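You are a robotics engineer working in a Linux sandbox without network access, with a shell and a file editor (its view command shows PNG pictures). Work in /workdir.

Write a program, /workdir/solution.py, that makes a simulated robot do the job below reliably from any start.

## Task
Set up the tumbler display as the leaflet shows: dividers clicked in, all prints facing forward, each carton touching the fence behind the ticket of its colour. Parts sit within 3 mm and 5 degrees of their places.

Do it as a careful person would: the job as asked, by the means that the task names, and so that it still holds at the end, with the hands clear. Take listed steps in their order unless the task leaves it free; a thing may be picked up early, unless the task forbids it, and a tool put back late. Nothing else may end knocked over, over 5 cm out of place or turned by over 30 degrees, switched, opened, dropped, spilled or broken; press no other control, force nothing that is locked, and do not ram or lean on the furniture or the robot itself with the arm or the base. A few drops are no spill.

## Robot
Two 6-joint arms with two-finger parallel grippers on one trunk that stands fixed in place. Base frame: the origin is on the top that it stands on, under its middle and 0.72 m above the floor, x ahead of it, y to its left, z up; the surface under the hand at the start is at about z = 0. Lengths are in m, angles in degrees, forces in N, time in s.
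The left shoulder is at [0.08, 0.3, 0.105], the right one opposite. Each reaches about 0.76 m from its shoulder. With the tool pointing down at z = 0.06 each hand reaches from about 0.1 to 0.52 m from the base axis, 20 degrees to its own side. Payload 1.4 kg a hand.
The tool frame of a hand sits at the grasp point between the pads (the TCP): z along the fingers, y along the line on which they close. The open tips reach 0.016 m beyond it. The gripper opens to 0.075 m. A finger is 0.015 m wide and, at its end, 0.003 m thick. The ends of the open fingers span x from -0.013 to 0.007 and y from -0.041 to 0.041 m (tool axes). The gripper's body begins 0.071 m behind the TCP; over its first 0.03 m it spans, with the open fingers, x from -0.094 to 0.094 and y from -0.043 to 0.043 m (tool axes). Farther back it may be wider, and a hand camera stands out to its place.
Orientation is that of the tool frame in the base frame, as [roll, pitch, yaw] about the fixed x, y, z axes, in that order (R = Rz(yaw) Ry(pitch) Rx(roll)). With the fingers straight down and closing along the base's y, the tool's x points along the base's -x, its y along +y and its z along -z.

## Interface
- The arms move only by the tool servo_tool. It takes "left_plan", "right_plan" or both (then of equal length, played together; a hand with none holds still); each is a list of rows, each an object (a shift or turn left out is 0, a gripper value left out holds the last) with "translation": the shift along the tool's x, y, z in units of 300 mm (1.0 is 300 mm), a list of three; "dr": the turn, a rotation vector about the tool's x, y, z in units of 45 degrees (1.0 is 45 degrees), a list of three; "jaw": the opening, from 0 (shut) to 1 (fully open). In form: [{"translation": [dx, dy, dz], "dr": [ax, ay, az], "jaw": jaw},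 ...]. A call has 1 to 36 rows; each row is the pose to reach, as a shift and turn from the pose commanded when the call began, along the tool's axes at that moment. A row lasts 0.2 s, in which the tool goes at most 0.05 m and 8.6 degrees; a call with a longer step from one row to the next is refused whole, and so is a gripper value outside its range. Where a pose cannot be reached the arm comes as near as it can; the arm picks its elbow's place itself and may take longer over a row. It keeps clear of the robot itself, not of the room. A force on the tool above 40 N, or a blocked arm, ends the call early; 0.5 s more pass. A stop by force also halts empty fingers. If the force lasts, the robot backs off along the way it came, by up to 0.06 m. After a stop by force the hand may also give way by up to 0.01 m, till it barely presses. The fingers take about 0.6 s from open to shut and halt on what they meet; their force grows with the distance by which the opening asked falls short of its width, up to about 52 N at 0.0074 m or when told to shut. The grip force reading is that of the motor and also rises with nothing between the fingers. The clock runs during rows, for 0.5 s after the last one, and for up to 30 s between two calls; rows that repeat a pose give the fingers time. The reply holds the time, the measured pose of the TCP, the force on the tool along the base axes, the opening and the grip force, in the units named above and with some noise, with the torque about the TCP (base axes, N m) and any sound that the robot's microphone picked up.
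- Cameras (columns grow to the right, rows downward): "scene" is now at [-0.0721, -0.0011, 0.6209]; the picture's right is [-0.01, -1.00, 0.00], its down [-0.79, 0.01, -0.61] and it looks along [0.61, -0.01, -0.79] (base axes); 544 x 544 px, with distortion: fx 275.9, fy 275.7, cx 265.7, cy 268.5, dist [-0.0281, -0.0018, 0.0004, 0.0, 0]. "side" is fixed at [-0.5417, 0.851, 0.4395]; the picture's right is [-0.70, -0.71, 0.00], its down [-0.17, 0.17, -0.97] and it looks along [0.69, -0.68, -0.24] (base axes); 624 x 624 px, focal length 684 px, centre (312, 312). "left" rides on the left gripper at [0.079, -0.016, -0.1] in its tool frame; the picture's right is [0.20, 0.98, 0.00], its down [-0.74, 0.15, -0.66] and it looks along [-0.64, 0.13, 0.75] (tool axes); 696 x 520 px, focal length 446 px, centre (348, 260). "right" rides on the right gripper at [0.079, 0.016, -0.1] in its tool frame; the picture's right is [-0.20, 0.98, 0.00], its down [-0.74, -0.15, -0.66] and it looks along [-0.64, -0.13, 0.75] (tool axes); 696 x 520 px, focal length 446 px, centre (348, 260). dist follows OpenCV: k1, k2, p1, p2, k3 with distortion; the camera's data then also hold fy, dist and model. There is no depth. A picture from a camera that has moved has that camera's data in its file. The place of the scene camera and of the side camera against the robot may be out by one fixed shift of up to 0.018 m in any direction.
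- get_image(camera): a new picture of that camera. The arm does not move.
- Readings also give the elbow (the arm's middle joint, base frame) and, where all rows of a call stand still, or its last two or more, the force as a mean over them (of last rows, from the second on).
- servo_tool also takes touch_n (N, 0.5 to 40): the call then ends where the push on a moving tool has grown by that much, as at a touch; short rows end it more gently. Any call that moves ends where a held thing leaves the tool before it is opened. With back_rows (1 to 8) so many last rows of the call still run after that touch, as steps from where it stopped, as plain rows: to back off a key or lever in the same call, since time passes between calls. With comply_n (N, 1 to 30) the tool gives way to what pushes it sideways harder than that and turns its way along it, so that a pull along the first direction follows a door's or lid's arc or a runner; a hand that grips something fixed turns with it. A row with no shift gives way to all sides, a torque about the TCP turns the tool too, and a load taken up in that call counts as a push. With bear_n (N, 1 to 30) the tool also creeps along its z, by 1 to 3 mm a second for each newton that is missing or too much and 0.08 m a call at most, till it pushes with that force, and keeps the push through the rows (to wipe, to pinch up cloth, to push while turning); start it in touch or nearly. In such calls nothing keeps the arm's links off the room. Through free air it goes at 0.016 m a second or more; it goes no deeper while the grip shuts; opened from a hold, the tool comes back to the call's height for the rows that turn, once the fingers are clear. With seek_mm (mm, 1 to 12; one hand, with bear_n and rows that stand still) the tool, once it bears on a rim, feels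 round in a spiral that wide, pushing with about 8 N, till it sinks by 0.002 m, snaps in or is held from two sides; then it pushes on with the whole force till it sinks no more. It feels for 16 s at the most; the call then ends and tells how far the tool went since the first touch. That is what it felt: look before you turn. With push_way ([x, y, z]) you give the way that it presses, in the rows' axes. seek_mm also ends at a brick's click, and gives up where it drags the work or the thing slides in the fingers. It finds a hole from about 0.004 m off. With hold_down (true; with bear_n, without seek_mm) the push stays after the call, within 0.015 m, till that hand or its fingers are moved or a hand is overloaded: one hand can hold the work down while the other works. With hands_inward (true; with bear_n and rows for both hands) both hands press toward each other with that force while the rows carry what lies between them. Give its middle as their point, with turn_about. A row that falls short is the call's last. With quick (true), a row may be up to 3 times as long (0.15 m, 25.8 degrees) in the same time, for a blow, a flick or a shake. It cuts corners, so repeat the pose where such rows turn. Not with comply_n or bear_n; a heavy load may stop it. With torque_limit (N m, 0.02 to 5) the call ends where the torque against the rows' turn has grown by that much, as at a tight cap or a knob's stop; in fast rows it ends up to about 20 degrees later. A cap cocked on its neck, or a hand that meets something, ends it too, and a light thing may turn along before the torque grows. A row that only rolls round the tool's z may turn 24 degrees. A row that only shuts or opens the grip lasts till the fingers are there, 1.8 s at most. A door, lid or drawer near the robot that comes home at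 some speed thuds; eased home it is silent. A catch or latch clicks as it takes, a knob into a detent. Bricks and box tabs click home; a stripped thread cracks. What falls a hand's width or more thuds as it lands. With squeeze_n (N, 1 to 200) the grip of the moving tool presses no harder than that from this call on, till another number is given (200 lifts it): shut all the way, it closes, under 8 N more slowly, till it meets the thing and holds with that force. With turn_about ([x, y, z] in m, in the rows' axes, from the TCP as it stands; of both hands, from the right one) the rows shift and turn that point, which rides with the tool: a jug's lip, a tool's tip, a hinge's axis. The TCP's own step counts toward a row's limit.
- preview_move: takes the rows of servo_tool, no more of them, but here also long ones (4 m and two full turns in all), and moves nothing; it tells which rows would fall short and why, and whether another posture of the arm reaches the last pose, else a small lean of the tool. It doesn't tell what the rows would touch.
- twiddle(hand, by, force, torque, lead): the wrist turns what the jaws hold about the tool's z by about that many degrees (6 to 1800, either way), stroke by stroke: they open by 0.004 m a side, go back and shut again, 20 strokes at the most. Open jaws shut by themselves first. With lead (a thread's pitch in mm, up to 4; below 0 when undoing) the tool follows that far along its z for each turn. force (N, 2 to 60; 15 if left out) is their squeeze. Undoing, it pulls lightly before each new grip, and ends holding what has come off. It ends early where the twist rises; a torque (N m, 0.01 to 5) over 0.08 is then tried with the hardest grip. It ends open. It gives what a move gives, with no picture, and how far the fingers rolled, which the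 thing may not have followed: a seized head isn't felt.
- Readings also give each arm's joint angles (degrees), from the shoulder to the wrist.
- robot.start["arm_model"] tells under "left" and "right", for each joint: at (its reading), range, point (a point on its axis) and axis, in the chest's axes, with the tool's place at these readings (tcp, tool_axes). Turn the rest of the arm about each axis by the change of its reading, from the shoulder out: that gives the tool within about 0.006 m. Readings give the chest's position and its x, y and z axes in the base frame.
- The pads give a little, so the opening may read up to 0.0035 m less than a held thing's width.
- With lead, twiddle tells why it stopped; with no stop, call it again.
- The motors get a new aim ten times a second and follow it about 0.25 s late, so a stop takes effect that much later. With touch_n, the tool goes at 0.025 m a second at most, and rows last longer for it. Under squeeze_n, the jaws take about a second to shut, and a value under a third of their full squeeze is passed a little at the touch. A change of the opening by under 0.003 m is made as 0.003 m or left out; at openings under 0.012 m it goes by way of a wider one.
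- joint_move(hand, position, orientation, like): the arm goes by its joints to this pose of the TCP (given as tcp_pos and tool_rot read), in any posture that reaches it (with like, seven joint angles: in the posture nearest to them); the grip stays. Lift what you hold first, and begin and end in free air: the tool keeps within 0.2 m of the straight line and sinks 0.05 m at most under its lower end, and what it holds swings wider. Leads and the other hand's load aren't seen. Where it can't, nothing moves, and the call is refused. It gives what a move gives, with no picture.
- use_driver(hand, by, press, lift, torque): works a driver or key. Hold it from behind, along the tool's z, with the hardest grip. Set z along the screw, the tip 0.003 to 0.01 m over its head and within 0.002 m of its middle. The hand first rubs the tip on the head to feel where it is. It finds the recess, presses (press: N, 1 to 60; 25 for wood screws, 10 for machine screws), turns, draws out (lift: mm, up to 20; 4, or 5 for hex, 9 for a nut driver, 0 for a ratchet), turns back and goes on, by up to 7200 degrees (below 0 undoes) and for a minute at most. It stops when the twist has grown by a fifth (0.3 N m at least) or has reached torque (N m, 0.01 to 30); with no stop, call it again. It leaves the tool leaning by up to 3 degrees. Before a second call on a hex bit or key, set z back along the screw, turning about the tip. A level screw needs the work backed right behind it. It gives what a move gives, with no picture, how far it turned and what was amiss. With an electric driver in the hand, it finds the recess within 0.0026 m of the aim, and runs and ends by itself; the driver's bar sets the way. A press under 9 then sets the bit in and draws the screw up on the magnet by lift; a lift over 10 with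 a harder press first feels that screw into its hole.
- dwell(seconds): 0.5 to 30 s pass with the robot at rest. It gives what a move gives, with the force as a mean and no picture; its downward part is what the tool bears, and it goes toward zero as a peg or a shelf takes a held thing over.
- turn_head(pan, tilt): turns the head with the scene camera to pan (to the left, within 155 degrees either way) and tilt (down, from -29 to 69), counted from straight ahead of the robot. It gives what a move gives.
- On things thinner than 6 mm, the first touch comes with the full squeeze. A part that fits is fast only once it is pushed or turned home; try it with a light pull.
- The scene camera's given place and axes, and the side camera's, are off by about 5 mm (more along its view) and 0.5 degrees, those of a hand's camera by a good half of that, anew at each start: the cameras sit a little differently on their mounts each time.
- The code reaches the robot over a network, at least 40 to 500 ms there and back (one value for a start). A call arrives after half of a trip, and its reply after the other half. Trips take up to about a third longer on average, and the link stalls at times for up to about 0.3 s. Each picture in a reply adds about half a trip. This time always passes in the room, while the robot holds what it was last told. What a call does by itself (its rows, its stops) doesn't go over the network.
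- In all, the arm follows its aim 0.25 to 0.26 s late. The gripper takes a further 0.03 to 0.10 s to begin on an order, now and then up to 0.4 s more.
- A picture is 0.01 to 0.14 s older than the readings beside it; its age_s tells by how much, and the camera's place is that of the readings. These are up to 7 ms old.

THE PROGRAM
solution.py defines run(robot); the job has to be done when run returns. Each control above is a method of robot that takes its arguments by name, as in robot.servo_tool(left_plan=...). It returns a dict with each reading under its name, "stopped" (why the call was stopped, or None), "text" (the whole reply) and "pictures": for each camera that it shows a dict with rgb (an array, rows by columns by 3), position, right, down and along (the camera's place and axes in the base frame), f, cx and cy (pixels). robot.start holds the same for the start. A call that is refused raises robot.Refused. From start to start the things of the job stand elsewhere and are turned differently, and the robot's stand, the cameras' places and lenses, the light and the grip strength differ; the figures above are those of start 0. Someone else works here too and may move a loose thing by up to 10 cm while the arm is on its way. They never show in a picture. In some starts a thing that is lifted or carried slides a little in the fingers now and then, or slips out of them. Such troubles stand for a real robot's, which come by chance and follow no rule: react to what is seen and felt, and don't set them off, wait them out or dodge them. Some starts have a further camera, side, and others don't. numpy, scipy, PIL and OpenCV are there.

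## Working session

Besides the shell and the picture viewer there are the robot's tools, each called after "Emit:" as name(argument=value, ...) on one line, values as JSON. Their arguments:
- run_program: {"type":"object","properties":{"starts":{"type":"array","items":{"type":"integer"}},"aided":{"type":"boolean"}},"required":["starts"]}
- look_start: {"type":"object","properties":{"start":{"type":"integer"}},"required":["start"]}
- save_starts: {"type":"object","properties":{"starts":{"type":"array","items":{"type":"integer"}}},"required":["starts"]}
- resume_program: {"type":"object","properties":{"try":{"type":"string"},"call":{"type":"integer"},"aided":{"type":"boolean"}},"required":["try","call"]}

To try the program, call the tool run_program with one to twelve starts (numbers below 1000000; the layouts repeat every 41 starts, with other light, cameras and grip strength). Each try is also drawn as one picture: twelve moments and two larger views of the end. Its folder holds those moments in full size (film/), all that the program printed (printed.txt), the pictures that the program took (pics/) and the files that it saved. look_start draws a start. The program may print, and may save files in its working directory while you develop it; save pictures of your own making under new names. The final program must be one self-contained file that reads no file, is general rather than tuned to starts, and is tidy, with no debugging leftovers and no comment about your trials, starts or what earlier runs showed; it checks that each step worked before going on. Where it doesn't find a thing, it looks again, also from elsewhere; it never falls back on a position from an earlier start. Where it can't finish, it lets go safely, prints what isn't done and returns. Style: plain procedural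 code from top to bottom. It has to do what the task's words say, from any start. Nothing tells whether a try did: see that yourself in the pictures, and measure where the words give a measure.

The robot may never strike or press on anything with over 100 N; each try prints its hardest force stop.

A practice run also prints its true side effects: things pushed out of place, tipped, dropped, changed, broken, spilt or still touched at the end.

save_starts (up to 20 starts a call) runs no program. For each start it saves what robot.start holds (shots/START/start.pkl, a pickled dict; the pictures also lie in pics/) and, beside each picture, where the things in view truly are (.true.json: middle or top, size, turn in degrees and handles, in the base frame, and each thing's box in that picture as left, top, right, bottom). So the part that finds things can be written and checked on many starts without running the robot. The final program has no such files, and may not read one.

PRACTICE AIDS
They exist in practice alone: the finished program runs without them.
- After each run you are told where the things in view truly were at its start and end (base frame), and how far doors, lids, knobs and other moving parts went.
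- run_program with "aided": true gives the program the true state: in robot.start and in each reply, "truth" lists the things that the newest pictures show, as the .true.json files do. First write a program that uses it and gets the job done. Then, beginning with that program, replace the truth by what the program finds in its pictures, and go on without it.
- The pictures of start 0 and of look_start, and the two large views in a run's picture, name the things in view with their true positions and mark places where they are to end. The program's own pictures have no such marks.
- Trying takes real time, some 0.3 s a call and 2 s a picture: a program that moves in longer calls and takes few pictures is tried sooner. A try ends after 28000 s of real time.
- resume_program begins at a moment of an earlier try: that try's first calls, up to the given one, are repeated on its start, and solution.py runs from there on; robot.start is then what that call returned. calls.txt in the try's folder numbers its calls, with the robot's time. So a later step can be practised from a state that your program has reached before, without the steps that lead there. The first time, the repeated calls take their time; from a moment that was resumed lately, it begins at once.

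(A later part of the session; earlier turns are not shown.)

```bash
cd /workdir; cp -r src src_bak12; wc -l src/*; cat src/b_shapes* src/g_grasps*
```

```text
   185 src/a_geometry.py
    89 src/b_shapes.py
   183 src/c_vision.py
   163 src/d_belief.py
   248 src/e_motion.py
    84 src/f_looking.py
   180 src/f_search.py
   159 src/g_grasps.py
   352 src/h_parts.py
   157 src/i_cartons.py
   179 src/j_deck.py
   151 src/l_survey.py
   171 src/m_steps.py
    32 src/z_run.py
  2333 total
# ---------------------------------------------------------------- shapes of the things
# In mm, in a frame at the middle of a thing's foot: x along it, z up, its front toward -y.

SIZE = {'deck': (250, 172, 18), 'header': (210, 4, 190), 'divider': (108, 4, 56), 'fence': (210, 3, 36),
        'ticket': (48, 3, 38), 'carton': (56, 56, 125)}
RIDGE = ((224, 12, 38), (0, 72, 0))
# Slots in the deck: middle, length along x and y, and height of the rim.
DECK_SLOTS = ([(0, 72, 211.4, 5.2, 38), (0, -52, 211.6, 4.2, 18)]
              + [(x, 8, 5.2, 81.2, 18) for x in (-99, -33, 33, 99)] + [(x, -75, 49.3, 4.2, 18) for x in (-66, 0, 66)])


def ring(x, y, length, width, z):
    corners = [(x + a * length / 2, y + b * width / 2, z) for a, b in ((-1, -1), (1, -1), (1, 1), (-1, 1))]
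    return [(corners[i - 1], corners[i]) for i in range(4)]


def box_edges(size, at=(0, 0, 0)):
    low, high = ring(at[0], at[1], *size[:2], at[2]), ring(at[0], at[1], *size[:2], at[2] + size[2])
    return low + high + [(a[0], b[0]) for a, b in zip(low, high)]


def shape(edges, blocks, step=4, darks=()):
    """Points along the edges with their directions, and the solid blocks.
    A dark edge has a dark hollow to its left, seen from above."""
    points, ways, dark = [], [], []
    for k, (a, b) in enumerate(np.array(list(edges) + list(darks), float)):
        n = max(1, int(norm(b - a) / step))
        points += [a + (b - a) * (i + 0.5) / n for i in range(n)]
        ways += [(b - a) / norm(b - a)] * n
        dark += [k >= len(edges)] * n
    return {'points': np.array(points) * MM, 'ways': np.array(ways), 'dark': np.array(dark), 'blocks': blocks}


def plate(size, radius=0, tab=None):
    """An upright plate with round upper corners, which may stand on a tab (length, height)."""
    length, thick, height = size
    foot, low = tab or (length, 0)
    half = [(0, 0), (foot / 2, 0), (foot / 2, low), (length / 2, low)]
    half += [(length / 2 - radius * (1 - np.cos(a)), height - radius * (1 - np.sin(a))) for a in np.arange(4) * 30 * DEG]
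    half.append((0, height))
    lines = [(a, b) for a, b in zip(half, half[1:]) if a != b]
    edges = [((k * a[0], y, a[1]), (k * b[0], y, b[1])) for a, b in lines for k in (-1, 1) for y in (-thick / 2, thick / 2)]
    corners = {half[1], half[3], half[-2]} - ({half[-2]} if radius else set())
    edges += [((k * x, -thick / 2, z), (k * x, thick / 2, z)) for x, z in corners for k in (-1, 1)]
    blocks = [((min(foot, length - 2 * radius), thick, height), (0, 0, 0)),
              ((length, thick, height - low - radius), (0, 0, low))]
    return shape(edges, blocks[:2 if radius else 1], 2 + length / 100)


def joined(parts):
    """One shape for several, each at its pose."""
    return {'points': np.vstack([carry(T, part['points']) for part, T in parts]),
            'ways': np.vstack([part['ways'] @ T[:3, :3].T for part, T in parts]),
            'dark': np.concatenate([part['dark'] for part, _ in parts])}


def block(size, at=(0, 0, 0)):
    return shape(box_edges(size, at), [(size, at)], 3)


SHAPES = {
    'deck': shape(box_edges(SIZE['deck']) + box_edges((224, 12, 20), (0, 72, 18)) + [((-125, -64, 18), (125, -64, 18))],
                  [(SIZE['deck'], (0, 0, 0)), RIDGE], 5, sum((ring(*slot) for slot in DECK_SLOTS), [])),
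    'header': plate(SIZE['header']),
    'divider': plate(SIZE['divider'], 11.5, (80, 10)),
    'fence': plate(SIZE['fence'], 5),
    'ticket': plate(SIZE['ticket']),
    'carton': block(SIZE['carton']),
    'header rack': block((227, 71, 21), (0, -22.5, 0)),
    'divider rack': block((100, 150, 15.5)),
    'ticket rack': block((192, 26, 15)),
    'leaflet stand': shape([((-210, 0, 0), (210, 0, 0))], []),
    'leaflet': block((420, 3, 306)),
    'spot': shape(ring(0, 0, 200, 200, 20) + ring(0, 0, 70, 70, 20), []),
}

# Room to stay out of: the brackets at the racks' ends, and what may stand behind the header's rack and the leaflet.
KEEP_OUT = {'header rack': [((271, 24, 11), (0, -22.5, 0)), ((700, 400, 150), (-100, 320, 0))],
            'divider rack': [((24, 194, 11), (0, 0, 0))], 'ticket rack': [((236, 22, 11), (0, 0, 0))],
            'leaflet': [((420, 250, 306), (0, 125, 0))]}
LEAFLET_LEAN = turn(0, -30 * DEG)
# A carton that has fallen over, against the point of the table under its middle.
LYING = shift(0, 0.0625, 0.028) @ turn(0, 90 * DEG)
# The parts that stand in each rack, with the places of their slots.
RACKS = {'header rack': {'header': shift(z=0.005), 'fence': shift(0, -0.046, 0.005)},
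         'divider rack': {f'divider {k + 1}': shift(0, 0.04 * k - 0.06, 0.006) for k in range(4)},
         'ticket rack': {f'ticket {k + 1}': shift(0.062 * (k - 1), 0, 0.005) for k in range(3)},
         'leaflet stand': {'leaflet': LEAFLET_LEAN}}

# ---------------------------------------------------------------- choosing grasps

# The steps of the leaflet: each part with its place along the deck, in mm.
LANES = {'yellow': -66, 'pink': 0, 'blue': 66}
STEPS = ([('header', 0)] + [('divider', x) for x in (-99, -33, 33, 99)] + [('fence', 0)]
         + [(kind, x) for kind in ('carton', 'ticket') for x in LANES.values()])
# For each kind of thing, in m and degrees: the opening to come with and to let go with, how far the hand stands
# back, how far it lifts, the length of the foot, its depth in the deck, the tilt and lean to go in with and how
# deep, and by how many mm and degrees it may seem off its place in the end.
HANDLING = {
    'header': dict(opening=0.03, loose=0.016, back=0.06, lift=0.027, foot=0.21, depth=0.031, tilt=4.5, lean=5,
                   deep=0.006, within=(3, 3, 4, 5, 2, 3)),
    'divider': dict(opening=0.022, loose=0.014, back=0.045, lift=0.035, foot=0.08, depth=0.01, tilt=6, lean=7,
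                    deep=0.006, within=(4, 4, 5, 7, 5, 5)),
    'fence': dict(opening=0.022, loose=0.012, back=0.04, lift=0.035, foot=0.21, depth=0.011, tilt=5, lean=5,
                  deep=0.006, within=(3, 3, 4, 9, 2, 3)),
    'ticket': dict(opening=0.02, loose=0.012, back=0.035, lift=0.035, foot=0.048, depth=0.011, tilt=7, lean=17,
                   deep=0.003, within=(3, 3, 4, 9, 5, 5)),
    'carton': dict(opening=0.075, loose=0.07, back=0.06, lift=0.03, foot=0.056, depth=0.0, tilt=9, lean=2.5,
                   within=(4.5, 2.4, 3, 5, 5, 4.5)),
    'deck': dict(opening=0.036, loose=0.03, back=0.04, lift=0.0)}
PRESS = {'divider': 26}
NARROW = 0.009


def homes(kind, x):
    """The place of a part on the deck; a plain part may go in either way round."""
    y, rim = {'header': (72, 38), 'divider': (8, 18), 'fence': (-52, 18), 'ticket': (-75, 18), 'carton': (-22.5, 18)}[kind]
    turns = {'divider': [90, -90], 'fence': [0, 180]}.get(kind, [0])
    return place(x * MM, y * MM, np.array(turns) * DEG, rim * MM - HANDLING[kind]['depth'])


def parts_for(kind, x):
    """The parts that are still to be set and would do for a step."""
    return [name for name, thing in THINGS.items() if thing['kind'] == kind and not thing.get('done')
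            and LANES.get(thing.get('colour'), x) == x]


def grasp_set(kind):
    """Poses of the tool on a thing, how much each is disliked, and the way back from it in the tool's axes.
    The deck is held by its ridge. The hand comes to the header's sides and to a ticket's corners from aside."""
    tilts = np.arange(-60, 61, 7.5)
    if kind == 'header':
        spots = [(x, 160, a) for x in np.linspace(-75, 75, 5) for a in tilts]
        spots += [(k * 80, z, k * a) for k in (-1, 1) for z in (65, 80, 100, 130, 160) for a in np.arange(25, 101, 10)]
    else:
        xs, zs = {'divider': (np.arange(-24, 25, 12), [38]), 'fence': (np.arange(-82.5, 83, 16.5), [34]),
                  'carton': ([0], [107, 92]), 'ticket': ([-6, 0, 6], [37]), 'deck': (np.arange(-90, 91, 30), [38])}[kind]
        spots = [(x, z - 6 * abs(np.sin(a * DEG)) * (kind != 'deck'), a) for x in xs for z in zs for a in tilts]
        spots += [(k * 24, 35, k * a) for k in (-1, 1) for a in (30, 35, 40) if kind == 'ticket']
        spots += [(0, 70, k * 90) for k in (-1, 1) if kind == 'carton']
    faces = np.arange(0, 360, 90 if kind == 'carton' else 180) * DEG
    poses = np.array([shift(y=RIDGE[1][1] * MM * (kind == 'deck')) @ turn(2, face) @ shift(x * MM, 0, z * MM)
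                      @ turn(1, np.pi + a * DEG) for x, z, a in spots for face in faces])
    best = {'header': 35, 'fence': 45}.get(kind, 0)
    dislike = [abs(abs(x) - best) / SIZE[kind][0] + (a / 70) ** 2 * (0.2 if kind == 'header' else 1) for x, _, a in spots]
    body = hand_balls('right', 0)[FINGERS:] * (1, 0, 1, 1)
    free = gap(carry(poses, body[:, :3]), body[:, 3], [box(np.eye(4), SIZE[kind])]) > 0.003
    away = np.tile([0, 0, -HANDLING[kind]['back']], (len(poses), 1))
    aside = np.abs(poses[:, 0, 3]) > {'header': 0.078, 'ticket': 0.02}.get(kind, 1)
    away[aside] = poses[aside, 0, :3] * np.sign(poses[aside, :1, 3]) * (HANDLING[kind]['back'] - 0.005)
    deep = (kind == 'carton') & (poses[:, 2, 3] < 0.095)
    away[deep, 2] -= 0.012
    dislike = np.repeat(dislike, len(faces)) + 0.55 * aside * (kind == 'ticket') - 0.3 * deep
    return poses[free], dislike[free], shift(*away[free].T)


GRASPS = {kind: grasp_set(kind) for kind in HANDLING}


def entering(kind, end, side, at, tilt=1.0, lean=1.0):
    """The pose of a part against its place. It tilts to one end and leans to one side, so that one corner of its
    foot is the lowest; that corner is this far from where it is to end."""
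    how = HANDLING[kind]
    corner = shift(end * how['foot'] / 2)
    return (corner @ shift(*at) @ turn(0, -side * lean * how['lean'] * DEG)
            @ turn(1, end * tilt * how['tilt'] * DEG) @ inv(corner))


# A ticket goes in leaning forward, for the hand has no room before the cartons. Then the opened
# fingers stand it up, so that it drops home: they are where they would hold it in this pose.
TICKET_GUIDE = shift(0, -0.0025, 0.04) @ turn(0, 22 * DEG) @ shift(z=-0.03)
# The poses of the tool from which it nudges a plate upright, how much each is disliked, and the opening to come with.
FENCE_SPOTS = [(x, a, face) for x in np.linspace(-0.099, 0.099, 13) for a in (-0.5, -0.25, 0, 0.25, 0.5) for face in (0, np.pi)]
NUDGES = {'ticket': (TICKET_GUIDE @ GRASPS['ticket'][0], GRASPS['ticket'][1], 0.02),
          'fence': (np.array([shift(x, -0.009, 0.028) @ turn(0, 33 * DEG) @ turn(2, face) @ shift(z=0.007 * abs(a))
                              @ turn(1, np.pi + a) @ shift(z=-0.016) for x, a, face in FENCE_SPOTS]),
                    np.array([3 * abs(x) + a * a for x, a, _ in FENCE_SPOTS]), 0)}


def taking(kind, T):
    """The poses that the tool passes to take a thing at T, for each grasp."""
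    G = T @ GRASPS[kind][0]
    return np.stack([G, G @ GRASPS[kind][2], shift(z=HANDLING[kind]['lift']) @ G])


def setting(kind, T, grasps=None):
    """The poses that the tool passes to set a part into its place T, for each grasp."""
    if kind == 'carton':
        above = shift(z=0.06) @ T @ entering(kind, 1, 1, (0.003, 0.008, 0), lean=0)
    else:
        above = T @ entering(kind, 1, -1, (0, 0, 0.03 + HANDLING[kind]['depth']), 0, kind == 'ticket')
    seated, (G, _, away) = T @ TICKET_GUIDE if kind == 'ticket' else T, grasps or GRASPS[kind]
    return np.stack([seated @ G, seated @ G @ away, above @ G])


def ease(hand, poses, opening, boxes, press=0, leeway=0):
    """How easily the arm takes all poses along the first axis, and presses down in the first with a force:
    from 0 (just) to 1; below 0 it can't. In the later ones, where the hand stands back or lifts, the tool may lean."""
    q = ik(hand, poses)
    q[1, ..., 3] -= np.clip(q[1, ..., 3] - 75 * DEG, 0, 8 * DEG)
    q[2:, ..., 3] -= np.clip(q[2:, ..., 3] - 83 * DEG, 0, 4 * DEG)
    score = np.minimum((slack(q - ARMS[hand]['bias']).min(0) - 1) / 20, 1)
    some = score > 0
    if press and some.any():
        aim = q[0, some] - press * jacobian(hand, q[0, some])[:, 2] / STIFFNESS
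        room = clearance(hand, aim, hand_balls(hand, 0)[FINGERS:], ROOM[1:], False) / 0.015
        score[some] = np.minimum(score[some], np.minimum(slack(aim - ARMS[hand]['bias']) / 10 + 0.2, room))
    if boxes and some.any():
        balls = hand_balls(hand, opening)
        body = clearance(hand, q[:, some], balls[FINGERS:], boxes, False, leeway) / 0.015
        fingers = (gap(carry(poses[:, some], balls[:FINGERS, :3]), balls[:FINGERS, 3], boxes) + 0.002) / 0.005
        score[some] = np.minimum(score[some], np.minimum(body, fingers).min(0))
    return score


def off_base(hand, tools, opening):
    """How far the fingers at these poses, as the motors read them, are from what the robot keeps free round its base."""
    balls = hand_balls(hand, opening)[:FINGERS]
    centres = carry(fk(hand, motor_angles(hand, ik(hand, tools))), balls[:, :3]) - BASE[hand]
    return (norm(centres[..., :2], axis=-1) - balls[:, 3]).min(-1) - 0.061


def ease_to_take(hand, kind, T, boxes):
    """How easily a hand takes a thing at T, for each grasp. For a ticket, it may come close to the arm's own base."""
    poses = taking(kind, T)
    if kind != 'ticket':
        return ease(hand, poses, HANDLING[kind]['opening'], boxes)
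    room = off_base(hand, poses[0], NARROW) + 0.008 * (np.abs(GRASPS[kind][0][:, 0, 3]) > 0.02)
    return np.minimum(ease(hand, poses, HANDLING[kind]['opening'], boxes, leeway=0.008), room / 0.02)


def grasp_scores(name, sources, places):
    """For each hand, each pair of a source and a place, and each grasp: how well it brings a part there."""
    kind = THINGS[name]['kind']
    boxes, how = obstacles(name), HANDLING[kind]
    both = np.array([np.minimum(ease_to_take(hand, kind, sources[:, None], boxes),
                                ease(hand, setting(kind, places[:, None]), how['loose'], boxes, PRESS.get(kind)))
                     for hand in HANDS])
    tried = THINGS[name].setdefault('tried', np.zeros((2, 1, both.shape[-1])))
    return np.where(both > 0, np.sqrt(np.abs(both)) - 0.5 * GRASPS[kind][1] - tried, -np.inf)


def best_grasp(name, places):
    """The score, hand, grasp and place with which a part gets most easily to one of these places (base frame)."""
    scores = grasp_scores(name, pose_of(name)[None], places)
    hand, k, grasp = np.unravel_index(scores.argmax(), scores.shape)
    return scores.max(), HANDS[hand], grasp, k
```

```bash
cd /workdir; cat src/h_parts*
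```

```text
# ---------------------------------------------------------------- taking and setting the parts
# The thing 'place' is where the held part is to go: on the deck, or back in its rack.

CARTON_SQUEEZE = 9


def lose(name):
    THINGS[name]['lost'] = True
    raise Trouble(f'the {name} is not where it was')


def lies(name):
    return THINGS[name]['on'] is None and pose_of(name)[2, 2] < 0.5


def upright(name):
    """A thing's pose, but for the lean of a small plate in its slot: closing fingers take that out."""
    T = pose_of(name)
    return T if name == 'header' or lies(name) else place(*T[:2, 3], yaw_of(T), T[2, 3])


def spare_base(hand, goal, opening):
    """Shifts a pose of the tool along the pads, by as little as keeps the fingers off the arm's own base."""
    along = np.cross(goal[:3, 1], (0, 0, 1))
    goals = shift(*np.outer(along * np.sign(along @ (goal[:3, 3] - BASE[hand])), np.arange(11) * MM)) @ goal
    return goals[np.minimum(off_base(hand, goals, opening), 0.001).argmax()]


def close_on(hand, name, chosen, thickness):
    """Comes up to a thing, looking as it goes, and grips it with the chosen grasp. Gives that grasp's pose."""
    kind, base = THINGS[name]['kind'], THINGS[name]['on']
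    grasp, _, away = (part[chosen] for part in GRASPS[kind])
    opening = HANDLING[kind]['opening']
    if kind == 'ticket' and off_base(hand, upright(name) @ grasp, opening) < 0.003:
        opening = NARROW
    approach(hand, upright(name) @ grasp @ away, name, opening)
    doubt(name, IN_SLOT if base else ON_TABLE)
    for ahead in (0.5, 0):
        if name not in look([hand], *[base] * bool(base), name) and (ahead or not base):
            lose(name)
        ARMS[hand]['away'] = shift(*away[:3, 3] * (1 - ahead))
        goals = [upright(name) @ grasp @ shift(*away[:3, 3] * k) for k in (ahead + 0.4, ahead)]
        if glide(hand, [spare_base(hand, goal, opening) for goal in goals]):
            raise Trouble(f'the hand met something on its way to the {name}')
    stop = all(grip(hand, 0, CARTON_SQUEEZE if kind == 'carton' else 200) for _ in range(2))
    DEV.say('  gripped', ARMS[hand]['width'], f(inv(pose_of(name) @ grasp) @ pose_of(hand)))  #D
    if stop or not max(EMPTY, thickness - 0.0035) < ARMS[hand]['width'] < thickness + 0.002:
        grip(hand, opening)
        lose(name)
    return grasp


def let_go(hand, opening):
    """Opens the fingers and draws the hand back the way it came."""
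    grip(hand, opening)
    away, ARMS[hand]['away'] = ARMS[hand]['away'], None
    glide(hand, [pose_of(hand) @ away])


def in_lane(name):
    """Tells whether this is a carton that is down in its lane."""
    if name not in CARTONS:
        return False
    miss = twist(inv(pose_of('deck') @ homes('carton', LANES[THINGS[name]['colour']])[0]) @ pose_of(name))
    return (np.abs(miss) < (0.01, 0.05, 0.03, 0.25, 0.25, 0.25)).all()


def take(hand, name, chosen):
    """Takes a part with this grasp and lifts it out."""
    kind = THINGS[name]['kind']
    THINGS[name]['tried'][HANDS.index(hand), 0, chosen] += 0.15 * (kind != 'carton')
    grasp = close_on(hand, name, chosen, SIZE[kind][1] * MM)
    start = upright(name)
    lift = 0.006 if in_lane(name) else HANDLING[kind]['lift'] + (THINGS[name]['on'] == 'deck') * 0.02
    x, _, z, _, pitch, _ = twist(inv(grasp) @ inv(start) @ pose_of(hand))
    held = grasp @ shift(x, 0, z) @ turn(1, pitch)
    set_thing(name, hand, inv(held), [0] * 6, retries=0)
    if glide(hand, [shift(z=lift) @ start @ held]):
        raise Trouble(f'the {name} did not come out')
    slid(name, (2.5, 0.3, 2.5, 0.5, 2, 0.5))
    look([hand], name)


def tool_for(name, T):
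    """The tool's pose with a held part at the pose T against its place."""
    return pose_of('place') @ T @ inv(THINGS[name]['at'])


def put(hand, name, stages, end=0, step=0.003):
    """Takes a held part through stages against its place: a pose each, and the force (N)
    with which the middle or an end of its foot is to push there."""
    foot, stages = pose_of('place') @ shift(end * HANDLING[THINGS[name]['kind']]['foot'] / 2), stages[:1] + stages
    stop = glide(hand, [tool_for(name, T) for T, _ in stages], step, [push(force, foot) for _, force in stages], angle=1.2)
    if stop:
        raise Trouble(f'with the {name}: {stop}')


def offset(name, end=0):
    """Where the middle or an end of a part's foot is against its place, and how it is turned."""
    corner = shift(end * HANDLING[THINGS[name]['kind']]['foot'] / 2)
    return twist(inv(pose_of('place') @ corner) @ pose_of(name) @ corner)


def measure(eyes, name, end=0):
    """Looks at a part and at what it is to go into, and gives its offset."""
    base = THINGS['place']['on']
    if THINGS[name]['on'] in HANDS:
        slid(name, IN_HAND)
    found = look(eyes, base, name)
    for thing in (base, name):
        if thing not in found and thing not in look({*eyes, 'scene'}, thing):
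            lose(thing)
    DEV.say('  offset', f(offset(name, end)), 'sd', f(np.sqrt(np.diag(doubt_between(name, base, pose_of(name))))), [ARMS[h]['force'] for h in HANDS if riders_of(h)])  #D
    DEV.check(name)  #D
    return offset(name, end)


def observe(hand, name):
    """Brings the other hand to where it sees a held part at its place. Gives the cameras to look with."""
    watching = watch(other(hand), name, THINGS['place']['on'])
    return [other(hand)] * watching + [hand] + ['scene'] * (name == 'header' or not watching)


def feel(hand, name, end, pose_for, at, way, mark, most, load=0.0, peck=0.0):
    """Slides a corner of a held part from a point along a way, bearing down with a load (N), until it has passed
    a mark on that way or holds against the most push. Gives where it got to, and whether it was held. With a
    peck (N) the corner is pressed down wherever it catches, and counts as held only if it then sinks."""
    way, force = np.array(way), 0.0
    if peck:
        put(hand, name, [(pose_for(at), (0, 0, -peck))], end)
    start = now = offset(name, end)[:3]
    for _ in range(36):
        here = at + way * ((now - at) @ way)
        put(hand, name, [(pose_for(here + 0.0015 * way), force * way - (0, 0, load))], end)
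        before, now = now, offset(name, end)[:3]
        gone = (now - before) @ way
        DEV.trail.append(np.r_[now / MM, force])  #D
        if peck and (now[2] < max(start[2], before[2] - 0.0006) or force > 1.2):
            here = at + way * ((now - at) @ way - 0.0005 * force)
            put(hand, name, [(pose_for(here), -0.4 * way - (0, 0, peck))], end)
            DEV.trail.append(np.r_[offset(name, end)[:3] / MM, -peck])  #D
            if offset(name, end)[2] < start[2] - 0.0017:
                DEV.felt(way, start, True)  #D
                return offset(name, end)[:3], True
        force = max(0.0, force + 0.5 * (gone < 0.0007) - 0.4 * (gone > 0.0025))
        if force > most or now @ way > mark:
            break
    DEV.felt(way, start, force > most and not peck)  #D
    return now, force > most and not peck


def bearable(name, end):
    """The pushes (N) along a held plate and down that a corner of its foot takes without its turning in the fingers."""
    x, _, z = inv(THINGS[name]['at'])[:3, 3]
    return np.clip(0.22 / z, 1.4, 2.4), np.clip(0.25 / abs(end * HANDLING[THINGS[name]['kind']]['foot'] / 2 - x), 2, 3.5)


def find_slot(hand, name):
    """Lowers one corner of a held plate beside its slot, and feels for the slot and then for its end.
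    The place is moved to where it was felt. Gives that end and the side that the plate leans to."""
    kind, goal, rim = THINGS[name]['kind'], THINGS['place']['at'], THINGS['place']['depth']
    ways = [(end, side) for end in (-1, 1) for side in (-1, 1) if kind != 'ticket' or side < 0]
    q = ik(hand, np.array([[tool_for(name, entering(kind, *way, (0, 0, z))) for way in ways] for z in (rim + 0.02, rim - 0.005)]))
    room = np.minimum(clearance(hand, q, hand_balls(hand, 0.004), obstacles()) / MM, slack(q)).min(0)
    liking = [2 * bearable(name, end)[1] + 2 * end * goal[1, 0] - 3 * side * goal[1, 1] * (kind == 'fence') for end, side in ways]
    end, side = ways[(np.minimum(room, 12) + liking - 20 * (room < 0)).argmax()]
    DEV.say('  ways', g(room), end, side, g(bearable(name, end)))  #D
    pose_for, inset = partial(entering, kind, end, side), 0.005 - 0.002 * (end * goal[1, 0] < -0.5)
    along, down = bearable(name, end)
    approach(hand, tool_for(name, pose_for((-end * inset, -side * 0.003, rim + 0.03))), 'place')
    eyes = observe(hand, name)
    for back in (0.0035, 0.005, 0.0025, 0.0065):
        measure(eyes, name, end)
        at = np.array([-end * inset, -side * back, rim + 0.007])
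        glide(hand, [tool_for(name, pose_for(at + (0, 0, z))) for z in (0.006, 0.003)], 0.005)
        measure(eyes, name, end)
        settle(hand, tool_for(name, pose_for(at)), (pose_of('place') @ shift(end * HANDLING[kind]['foot'] / 2))[:3, 3] + (0, 0, at[2]))
        top, rests = feel(hand, name, end, pose_for, at, (0, 0, -1), 0.006 - rim, 1.4)
        at[2] = top[2] - 0.001
        now, sunk = feel(hand, name, end, pose_for, at, (0, side, 0), 0.005, 3.4, 1.3, down) if rests else (top, False)
        if sunk and abs(now[1]) < 0.0045:
            at[1:] = now[1], top[2] - HANDLING[kind]['deep']
            now, stops = feel(hand, name, end, pose_for, at, (end, 0, 0), 0.009, along, 0.8)
            put(hand, name, [(pose_for((now[0], *at[1:])), (0, 0, -1.5))], end)
            now = offset(name, end)[:3]
            DEV.say('  felt', f(now - (0, 0, rim)), 'top', f(top - (0, 0, rim)), stops)  #D
            if stops and now[2] < top[2] - 0.0012:
                THINGS['place']['at'] = goal @ shift(end * max(end * now[0] - 0.0008, -0.0025), now[1], top[2] - rim)
                return end, side
        glide(hand, [shift(z=rim + 0.014 - offset(name, end)[2]) @ pose_of(hand)], 0.005)
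    raise Trouble(f'the {name} does not find its slot')


def check_seat(name, across=np.inf):
    """Takes a close look at a part that was set in, and a second one if it seems off. Tells whether it sits right,
    and no farther to one side than given."""
    kind, thing, looks = THINGS[name]['kind'], THINGS[name], 0
    limits = np.array(HANDLING[kind]['within']) * np.repeat([MM, DEG], 3)
    facing = ANYHOW if kind == 'carton' else FACE_ON
    set_thing('place', thing['on'], thing['home'], [0] * 6)
    thing['at'] = thing['home']
    for hand in best_eyes(name, facing) * 2:
        set_thing(name, thing['on'], thing['home'], (3, 7, 0.5, 0.5, 0.5, 3) if kind == 'carton' else (1, 0.7, 3, 3.5, 1.5, 0.4))
        if inspect(name, [hand], facing):
            DEV.say('  seat', name, f(offset(name)))  #D
            DEV.check(name)  #D
            right = (np.abs(offset(name)) <= limits).all() and abs(offset(name)[0]) < across
            looks += 1
            if right or looks == 2:
                return right
    return False if looks else lose(name)


def release(hand, name, across=np.inf):
    """Lets a part go in its place and checks that it sits there."""
    set_thing(name, THINGS['place']['on'], THINGS[name]['home'], IN_SLOT)
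    let_go(hand, HANDLING[THINGS[name]['kind']]['loose'])
    if not check_seat(name, across):
        raise Trouble(f'the {name} does not sit right')


def insert(hand, name):
    """Sets a held plate into its slot and presses it home; a divider must click."""
    kind, rim = THINGS[name]['kind'], THINGS['place']['depth']
    ARMS[hand]['heard'] = ''
    end, side = find_slot(hand, name)
    force = (end * 0.8 * bearable(name, end)[0], 0, -1.5)
    put(hand, name, [(entering(kind, end, side, (end * 0.001, 0, rim - deep), tilt, lean), force)
                     for deep, tilt, lean in ((0.006, 1, 1), (0.006, 1, 0), (0.008, 0, 0))] + [(np.eye(4), (0, 0, -2))], end)
    DEV.say('  level', f(offset(name)))  #D
    if max(offset(name, end)[2] for end in (-1, 1)) > rim - 0.001:
        raise Trouble(f'the {name} sticks on the rim of its slot')
    clicks, before = kind == 'divider' and THINGS['place']['on'] == 'deck', 2
    for force in (12, 18, 24, 30, 35) if clicks else (4, 7, 11):
        put(hand, name, [(np.eye(4), (0, 0, -before)), (np.eye(4), (0, 0, -force))])
        DEV.say('  press', force, f(offset(name)), ARMS[hand]['force'], [x for x in ARMS[hand]['heard'].splitlines() if 'heard' in x])  #D
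        before, home = force, 'snap' in ARMS[hand]['heard'] if clicks else offset(name)[2] < 0.001
        if home:
            break
    put(hand, name, [(np.eye(4), (0, 0, -force)) for force in (before, 1, 0)], step=0.006)
    if not home and (clicks or offset(name)[2] > rim / 2):
        raise Trouble(f'the {name} does not go home')
    release(hand, name)


def top_of(hand, name):
    """How far forward the top of a seated plate leans in the play of its slot, as a hand's camera sees it;
    NaN if it doesn't."""
    thing = THINGS[name]
    set_thing(name, thing['on'], thing['home'], (0.7, 0.4, 0.4, 4.2, 0.3, 0.3))
    found = name in look([hand], thing['on'], name)
    top = inv(thing['home']) @ thing['at'] @ shift(z=SIZE[thing['kind']][2] * MM)
    DEV.say('  lean', name, found, g(-top[1, 3] / MM), ARMS[hand]['width'])  #D
    DEV.check(name)  #D
    return -top[1, 3] if found else np.nan


def leans(name):
    """Looks along a seated plate from two places. Tells whether it leans by nearly all of its play; for the fence,
    which the cartons back, only forward counts."""
    tops = []
    for hand in np.repeat(best_eyes(name, EDGE_ON), 2):
        if len(tops) < 2:
            park(other(hand))
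            top = top_of(hand, name) if watch(hand, name, THINGS[name]['on'], facing=EDGE_ON) else np.nan
            tops += [] if np.isnan(top) else [top]
    top = sum(tops) / max(1, len(tops))
    return top > 0.0012 if name == 'fence' else abs(top) > 0.002


def tip_ticket(hand, name, guide):
    """Rocks a ticket between the opened fingers, so that it drops home, and leans it back as far as it goes.
    Then the hand stands still and the fingers close by small steps, until the ticket is just past upright.
    That draws its foot to the middle of the slot, where it can't lean far to either side."""
    ARMS[hand]['away'] = inv(guide) @ shift(z=0.03) @ guide
    swinging = shift(z=-0.096 - carry(guide, spots((-13, 7), [0], [16]))[:, 2].min()) @ guide
    for _ in range(5):
        for opening, y in ((0.013, 2.5), (0.013, -2.5), (0.013, 7), (0.013, 2.5), (0.024, -3.5)):
            if abs(ARMS[hand]['width'] - opening) > 0.002:
                grip(hand, opening)
            glide(hand, [pose_of('place') @ shift(z=0.125) @ turn(0, y / 96) @ swinging], 0.002)
        start = top_of(hand, name)
        if np.isnan(start):
            continue
        for opening in np.arange(23, 5, -1) * MM:
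            grip(hand, opening + 0.0042)
            grip(hand, opening)
            if top_of(hand, name) - start > 0.0037:
                break
        grip(hand, max(0.02, opening + 0.0042))
        if 0.0035 < top_of(hand, name) - start < 0.0049:
            break
    let_go(hand, ARMS[hand]['width'])


def nudge_plate(name):
    """Brings a hand to a plate that leans, and stands it up: a ticket between the opened fingers, the fence
    with the shut ones from the front, each time a little farther. Tells whether a hand gets there."""
    thing = THINGS[name]
    guides, dislike, opening = NUDGES[thing['kind']]
    tools = pose_of('place') @ guides
    eases = np.array([ease(hand, np.stack([tools, shift(z=0.03) @ tools]), opening, obstacles(name)) for hand in HANDS])
    if eases.max() <= 0:
        return False
    liking = eases - 0.5 * dislike + RANDOM.uniform(0, 0.15, eases.shape) - 0.2 * np.c_[[parked(hand) for hand in HANDS]]
    k, chosen = np.unravel_index(np.where(eases > 0, liking, -9).argmax(), eases.shape)
    hand, guide = HANDS[k], guides[chosen]
    DEV.say('NUDGE', name, hand, f(guide), eases.max())  #D
    park(other(hand))
    approach(hand, pose_of('place') @ shift(z=0.03) @ guide, name, opening)
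    ARMS[hand]['away'] = inv(guide) @ shift(0, -0.012 * (name == 'fence'), 0.03) @ guide
    advance = [(0, 0.0055 + 0.0015 * thing['nudges'], 0)] * (name == 'fence')
    for at in [(0, 0, 0.016), (0, 0, 0)] + advance:
        look([hand], thing['on'], name)
        goal = pose_of('place') @ shift(*at) @ guide
        settle(hand, goal, (goal @ shift(z=0.016))[:3, 3])
    thing['nudges'] += 1
    if name == 'fence':
        DEV.check(name)  #D
        let_go(hand, 0)
    else:
        tip_ticket(hand, name, guide)
    return True


def straighten(name):
    """Nudges a seated plate for as long as it leans in its slot, three times at the most. The fence is nudged once
    in any case, for the cartons leave it leaning forward."""
    thing = THINGS[name]
    while not check_seat(name) or name == 'fence' and not thing['nudges'] or leans(name):
        if thing['nudges'] >= 3 or not nudge_plate(name):
            print(f'The {name} may lean in its slot.')
            return


def insert_ticket(hand, name):
    """Puts a ticket's foot into its slot, then stands it up with the opened fingers, so that it drops home."""
    rim = THINGS['place']['depth']
    end, side = find_slot(hand, name)
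    put(hand, name, [(entering('ticket', end, side, (end * 0.001, 0, rim - 0.004), tilt), (end * 1.5, 0, -1.5))
                     for tilt in (1, 0, 0)], end)
    DEV.say('  level', f(offset(name)))  #D
    if max(offset(name, end)[2] for end in (-1, 1)) > rim - 0.0008:
        raise Trouble(f'the {name} sticks on the rim of its slot')
    put(hand, name, [(inv(pose_of('place')) @ pose_of(name), (0, 0, 0))])
    guide = TICKET_GUIDE @ inv(THINGS[name]['at'])
    set_thing(name, THINGS['place']['on'], THINGS[name]['home'], IN_SLOT)
    grip(hand, 0.008)
    tip_ticket(hand, name, guide)
    if not check_seat(name):
        straighten(name)
```

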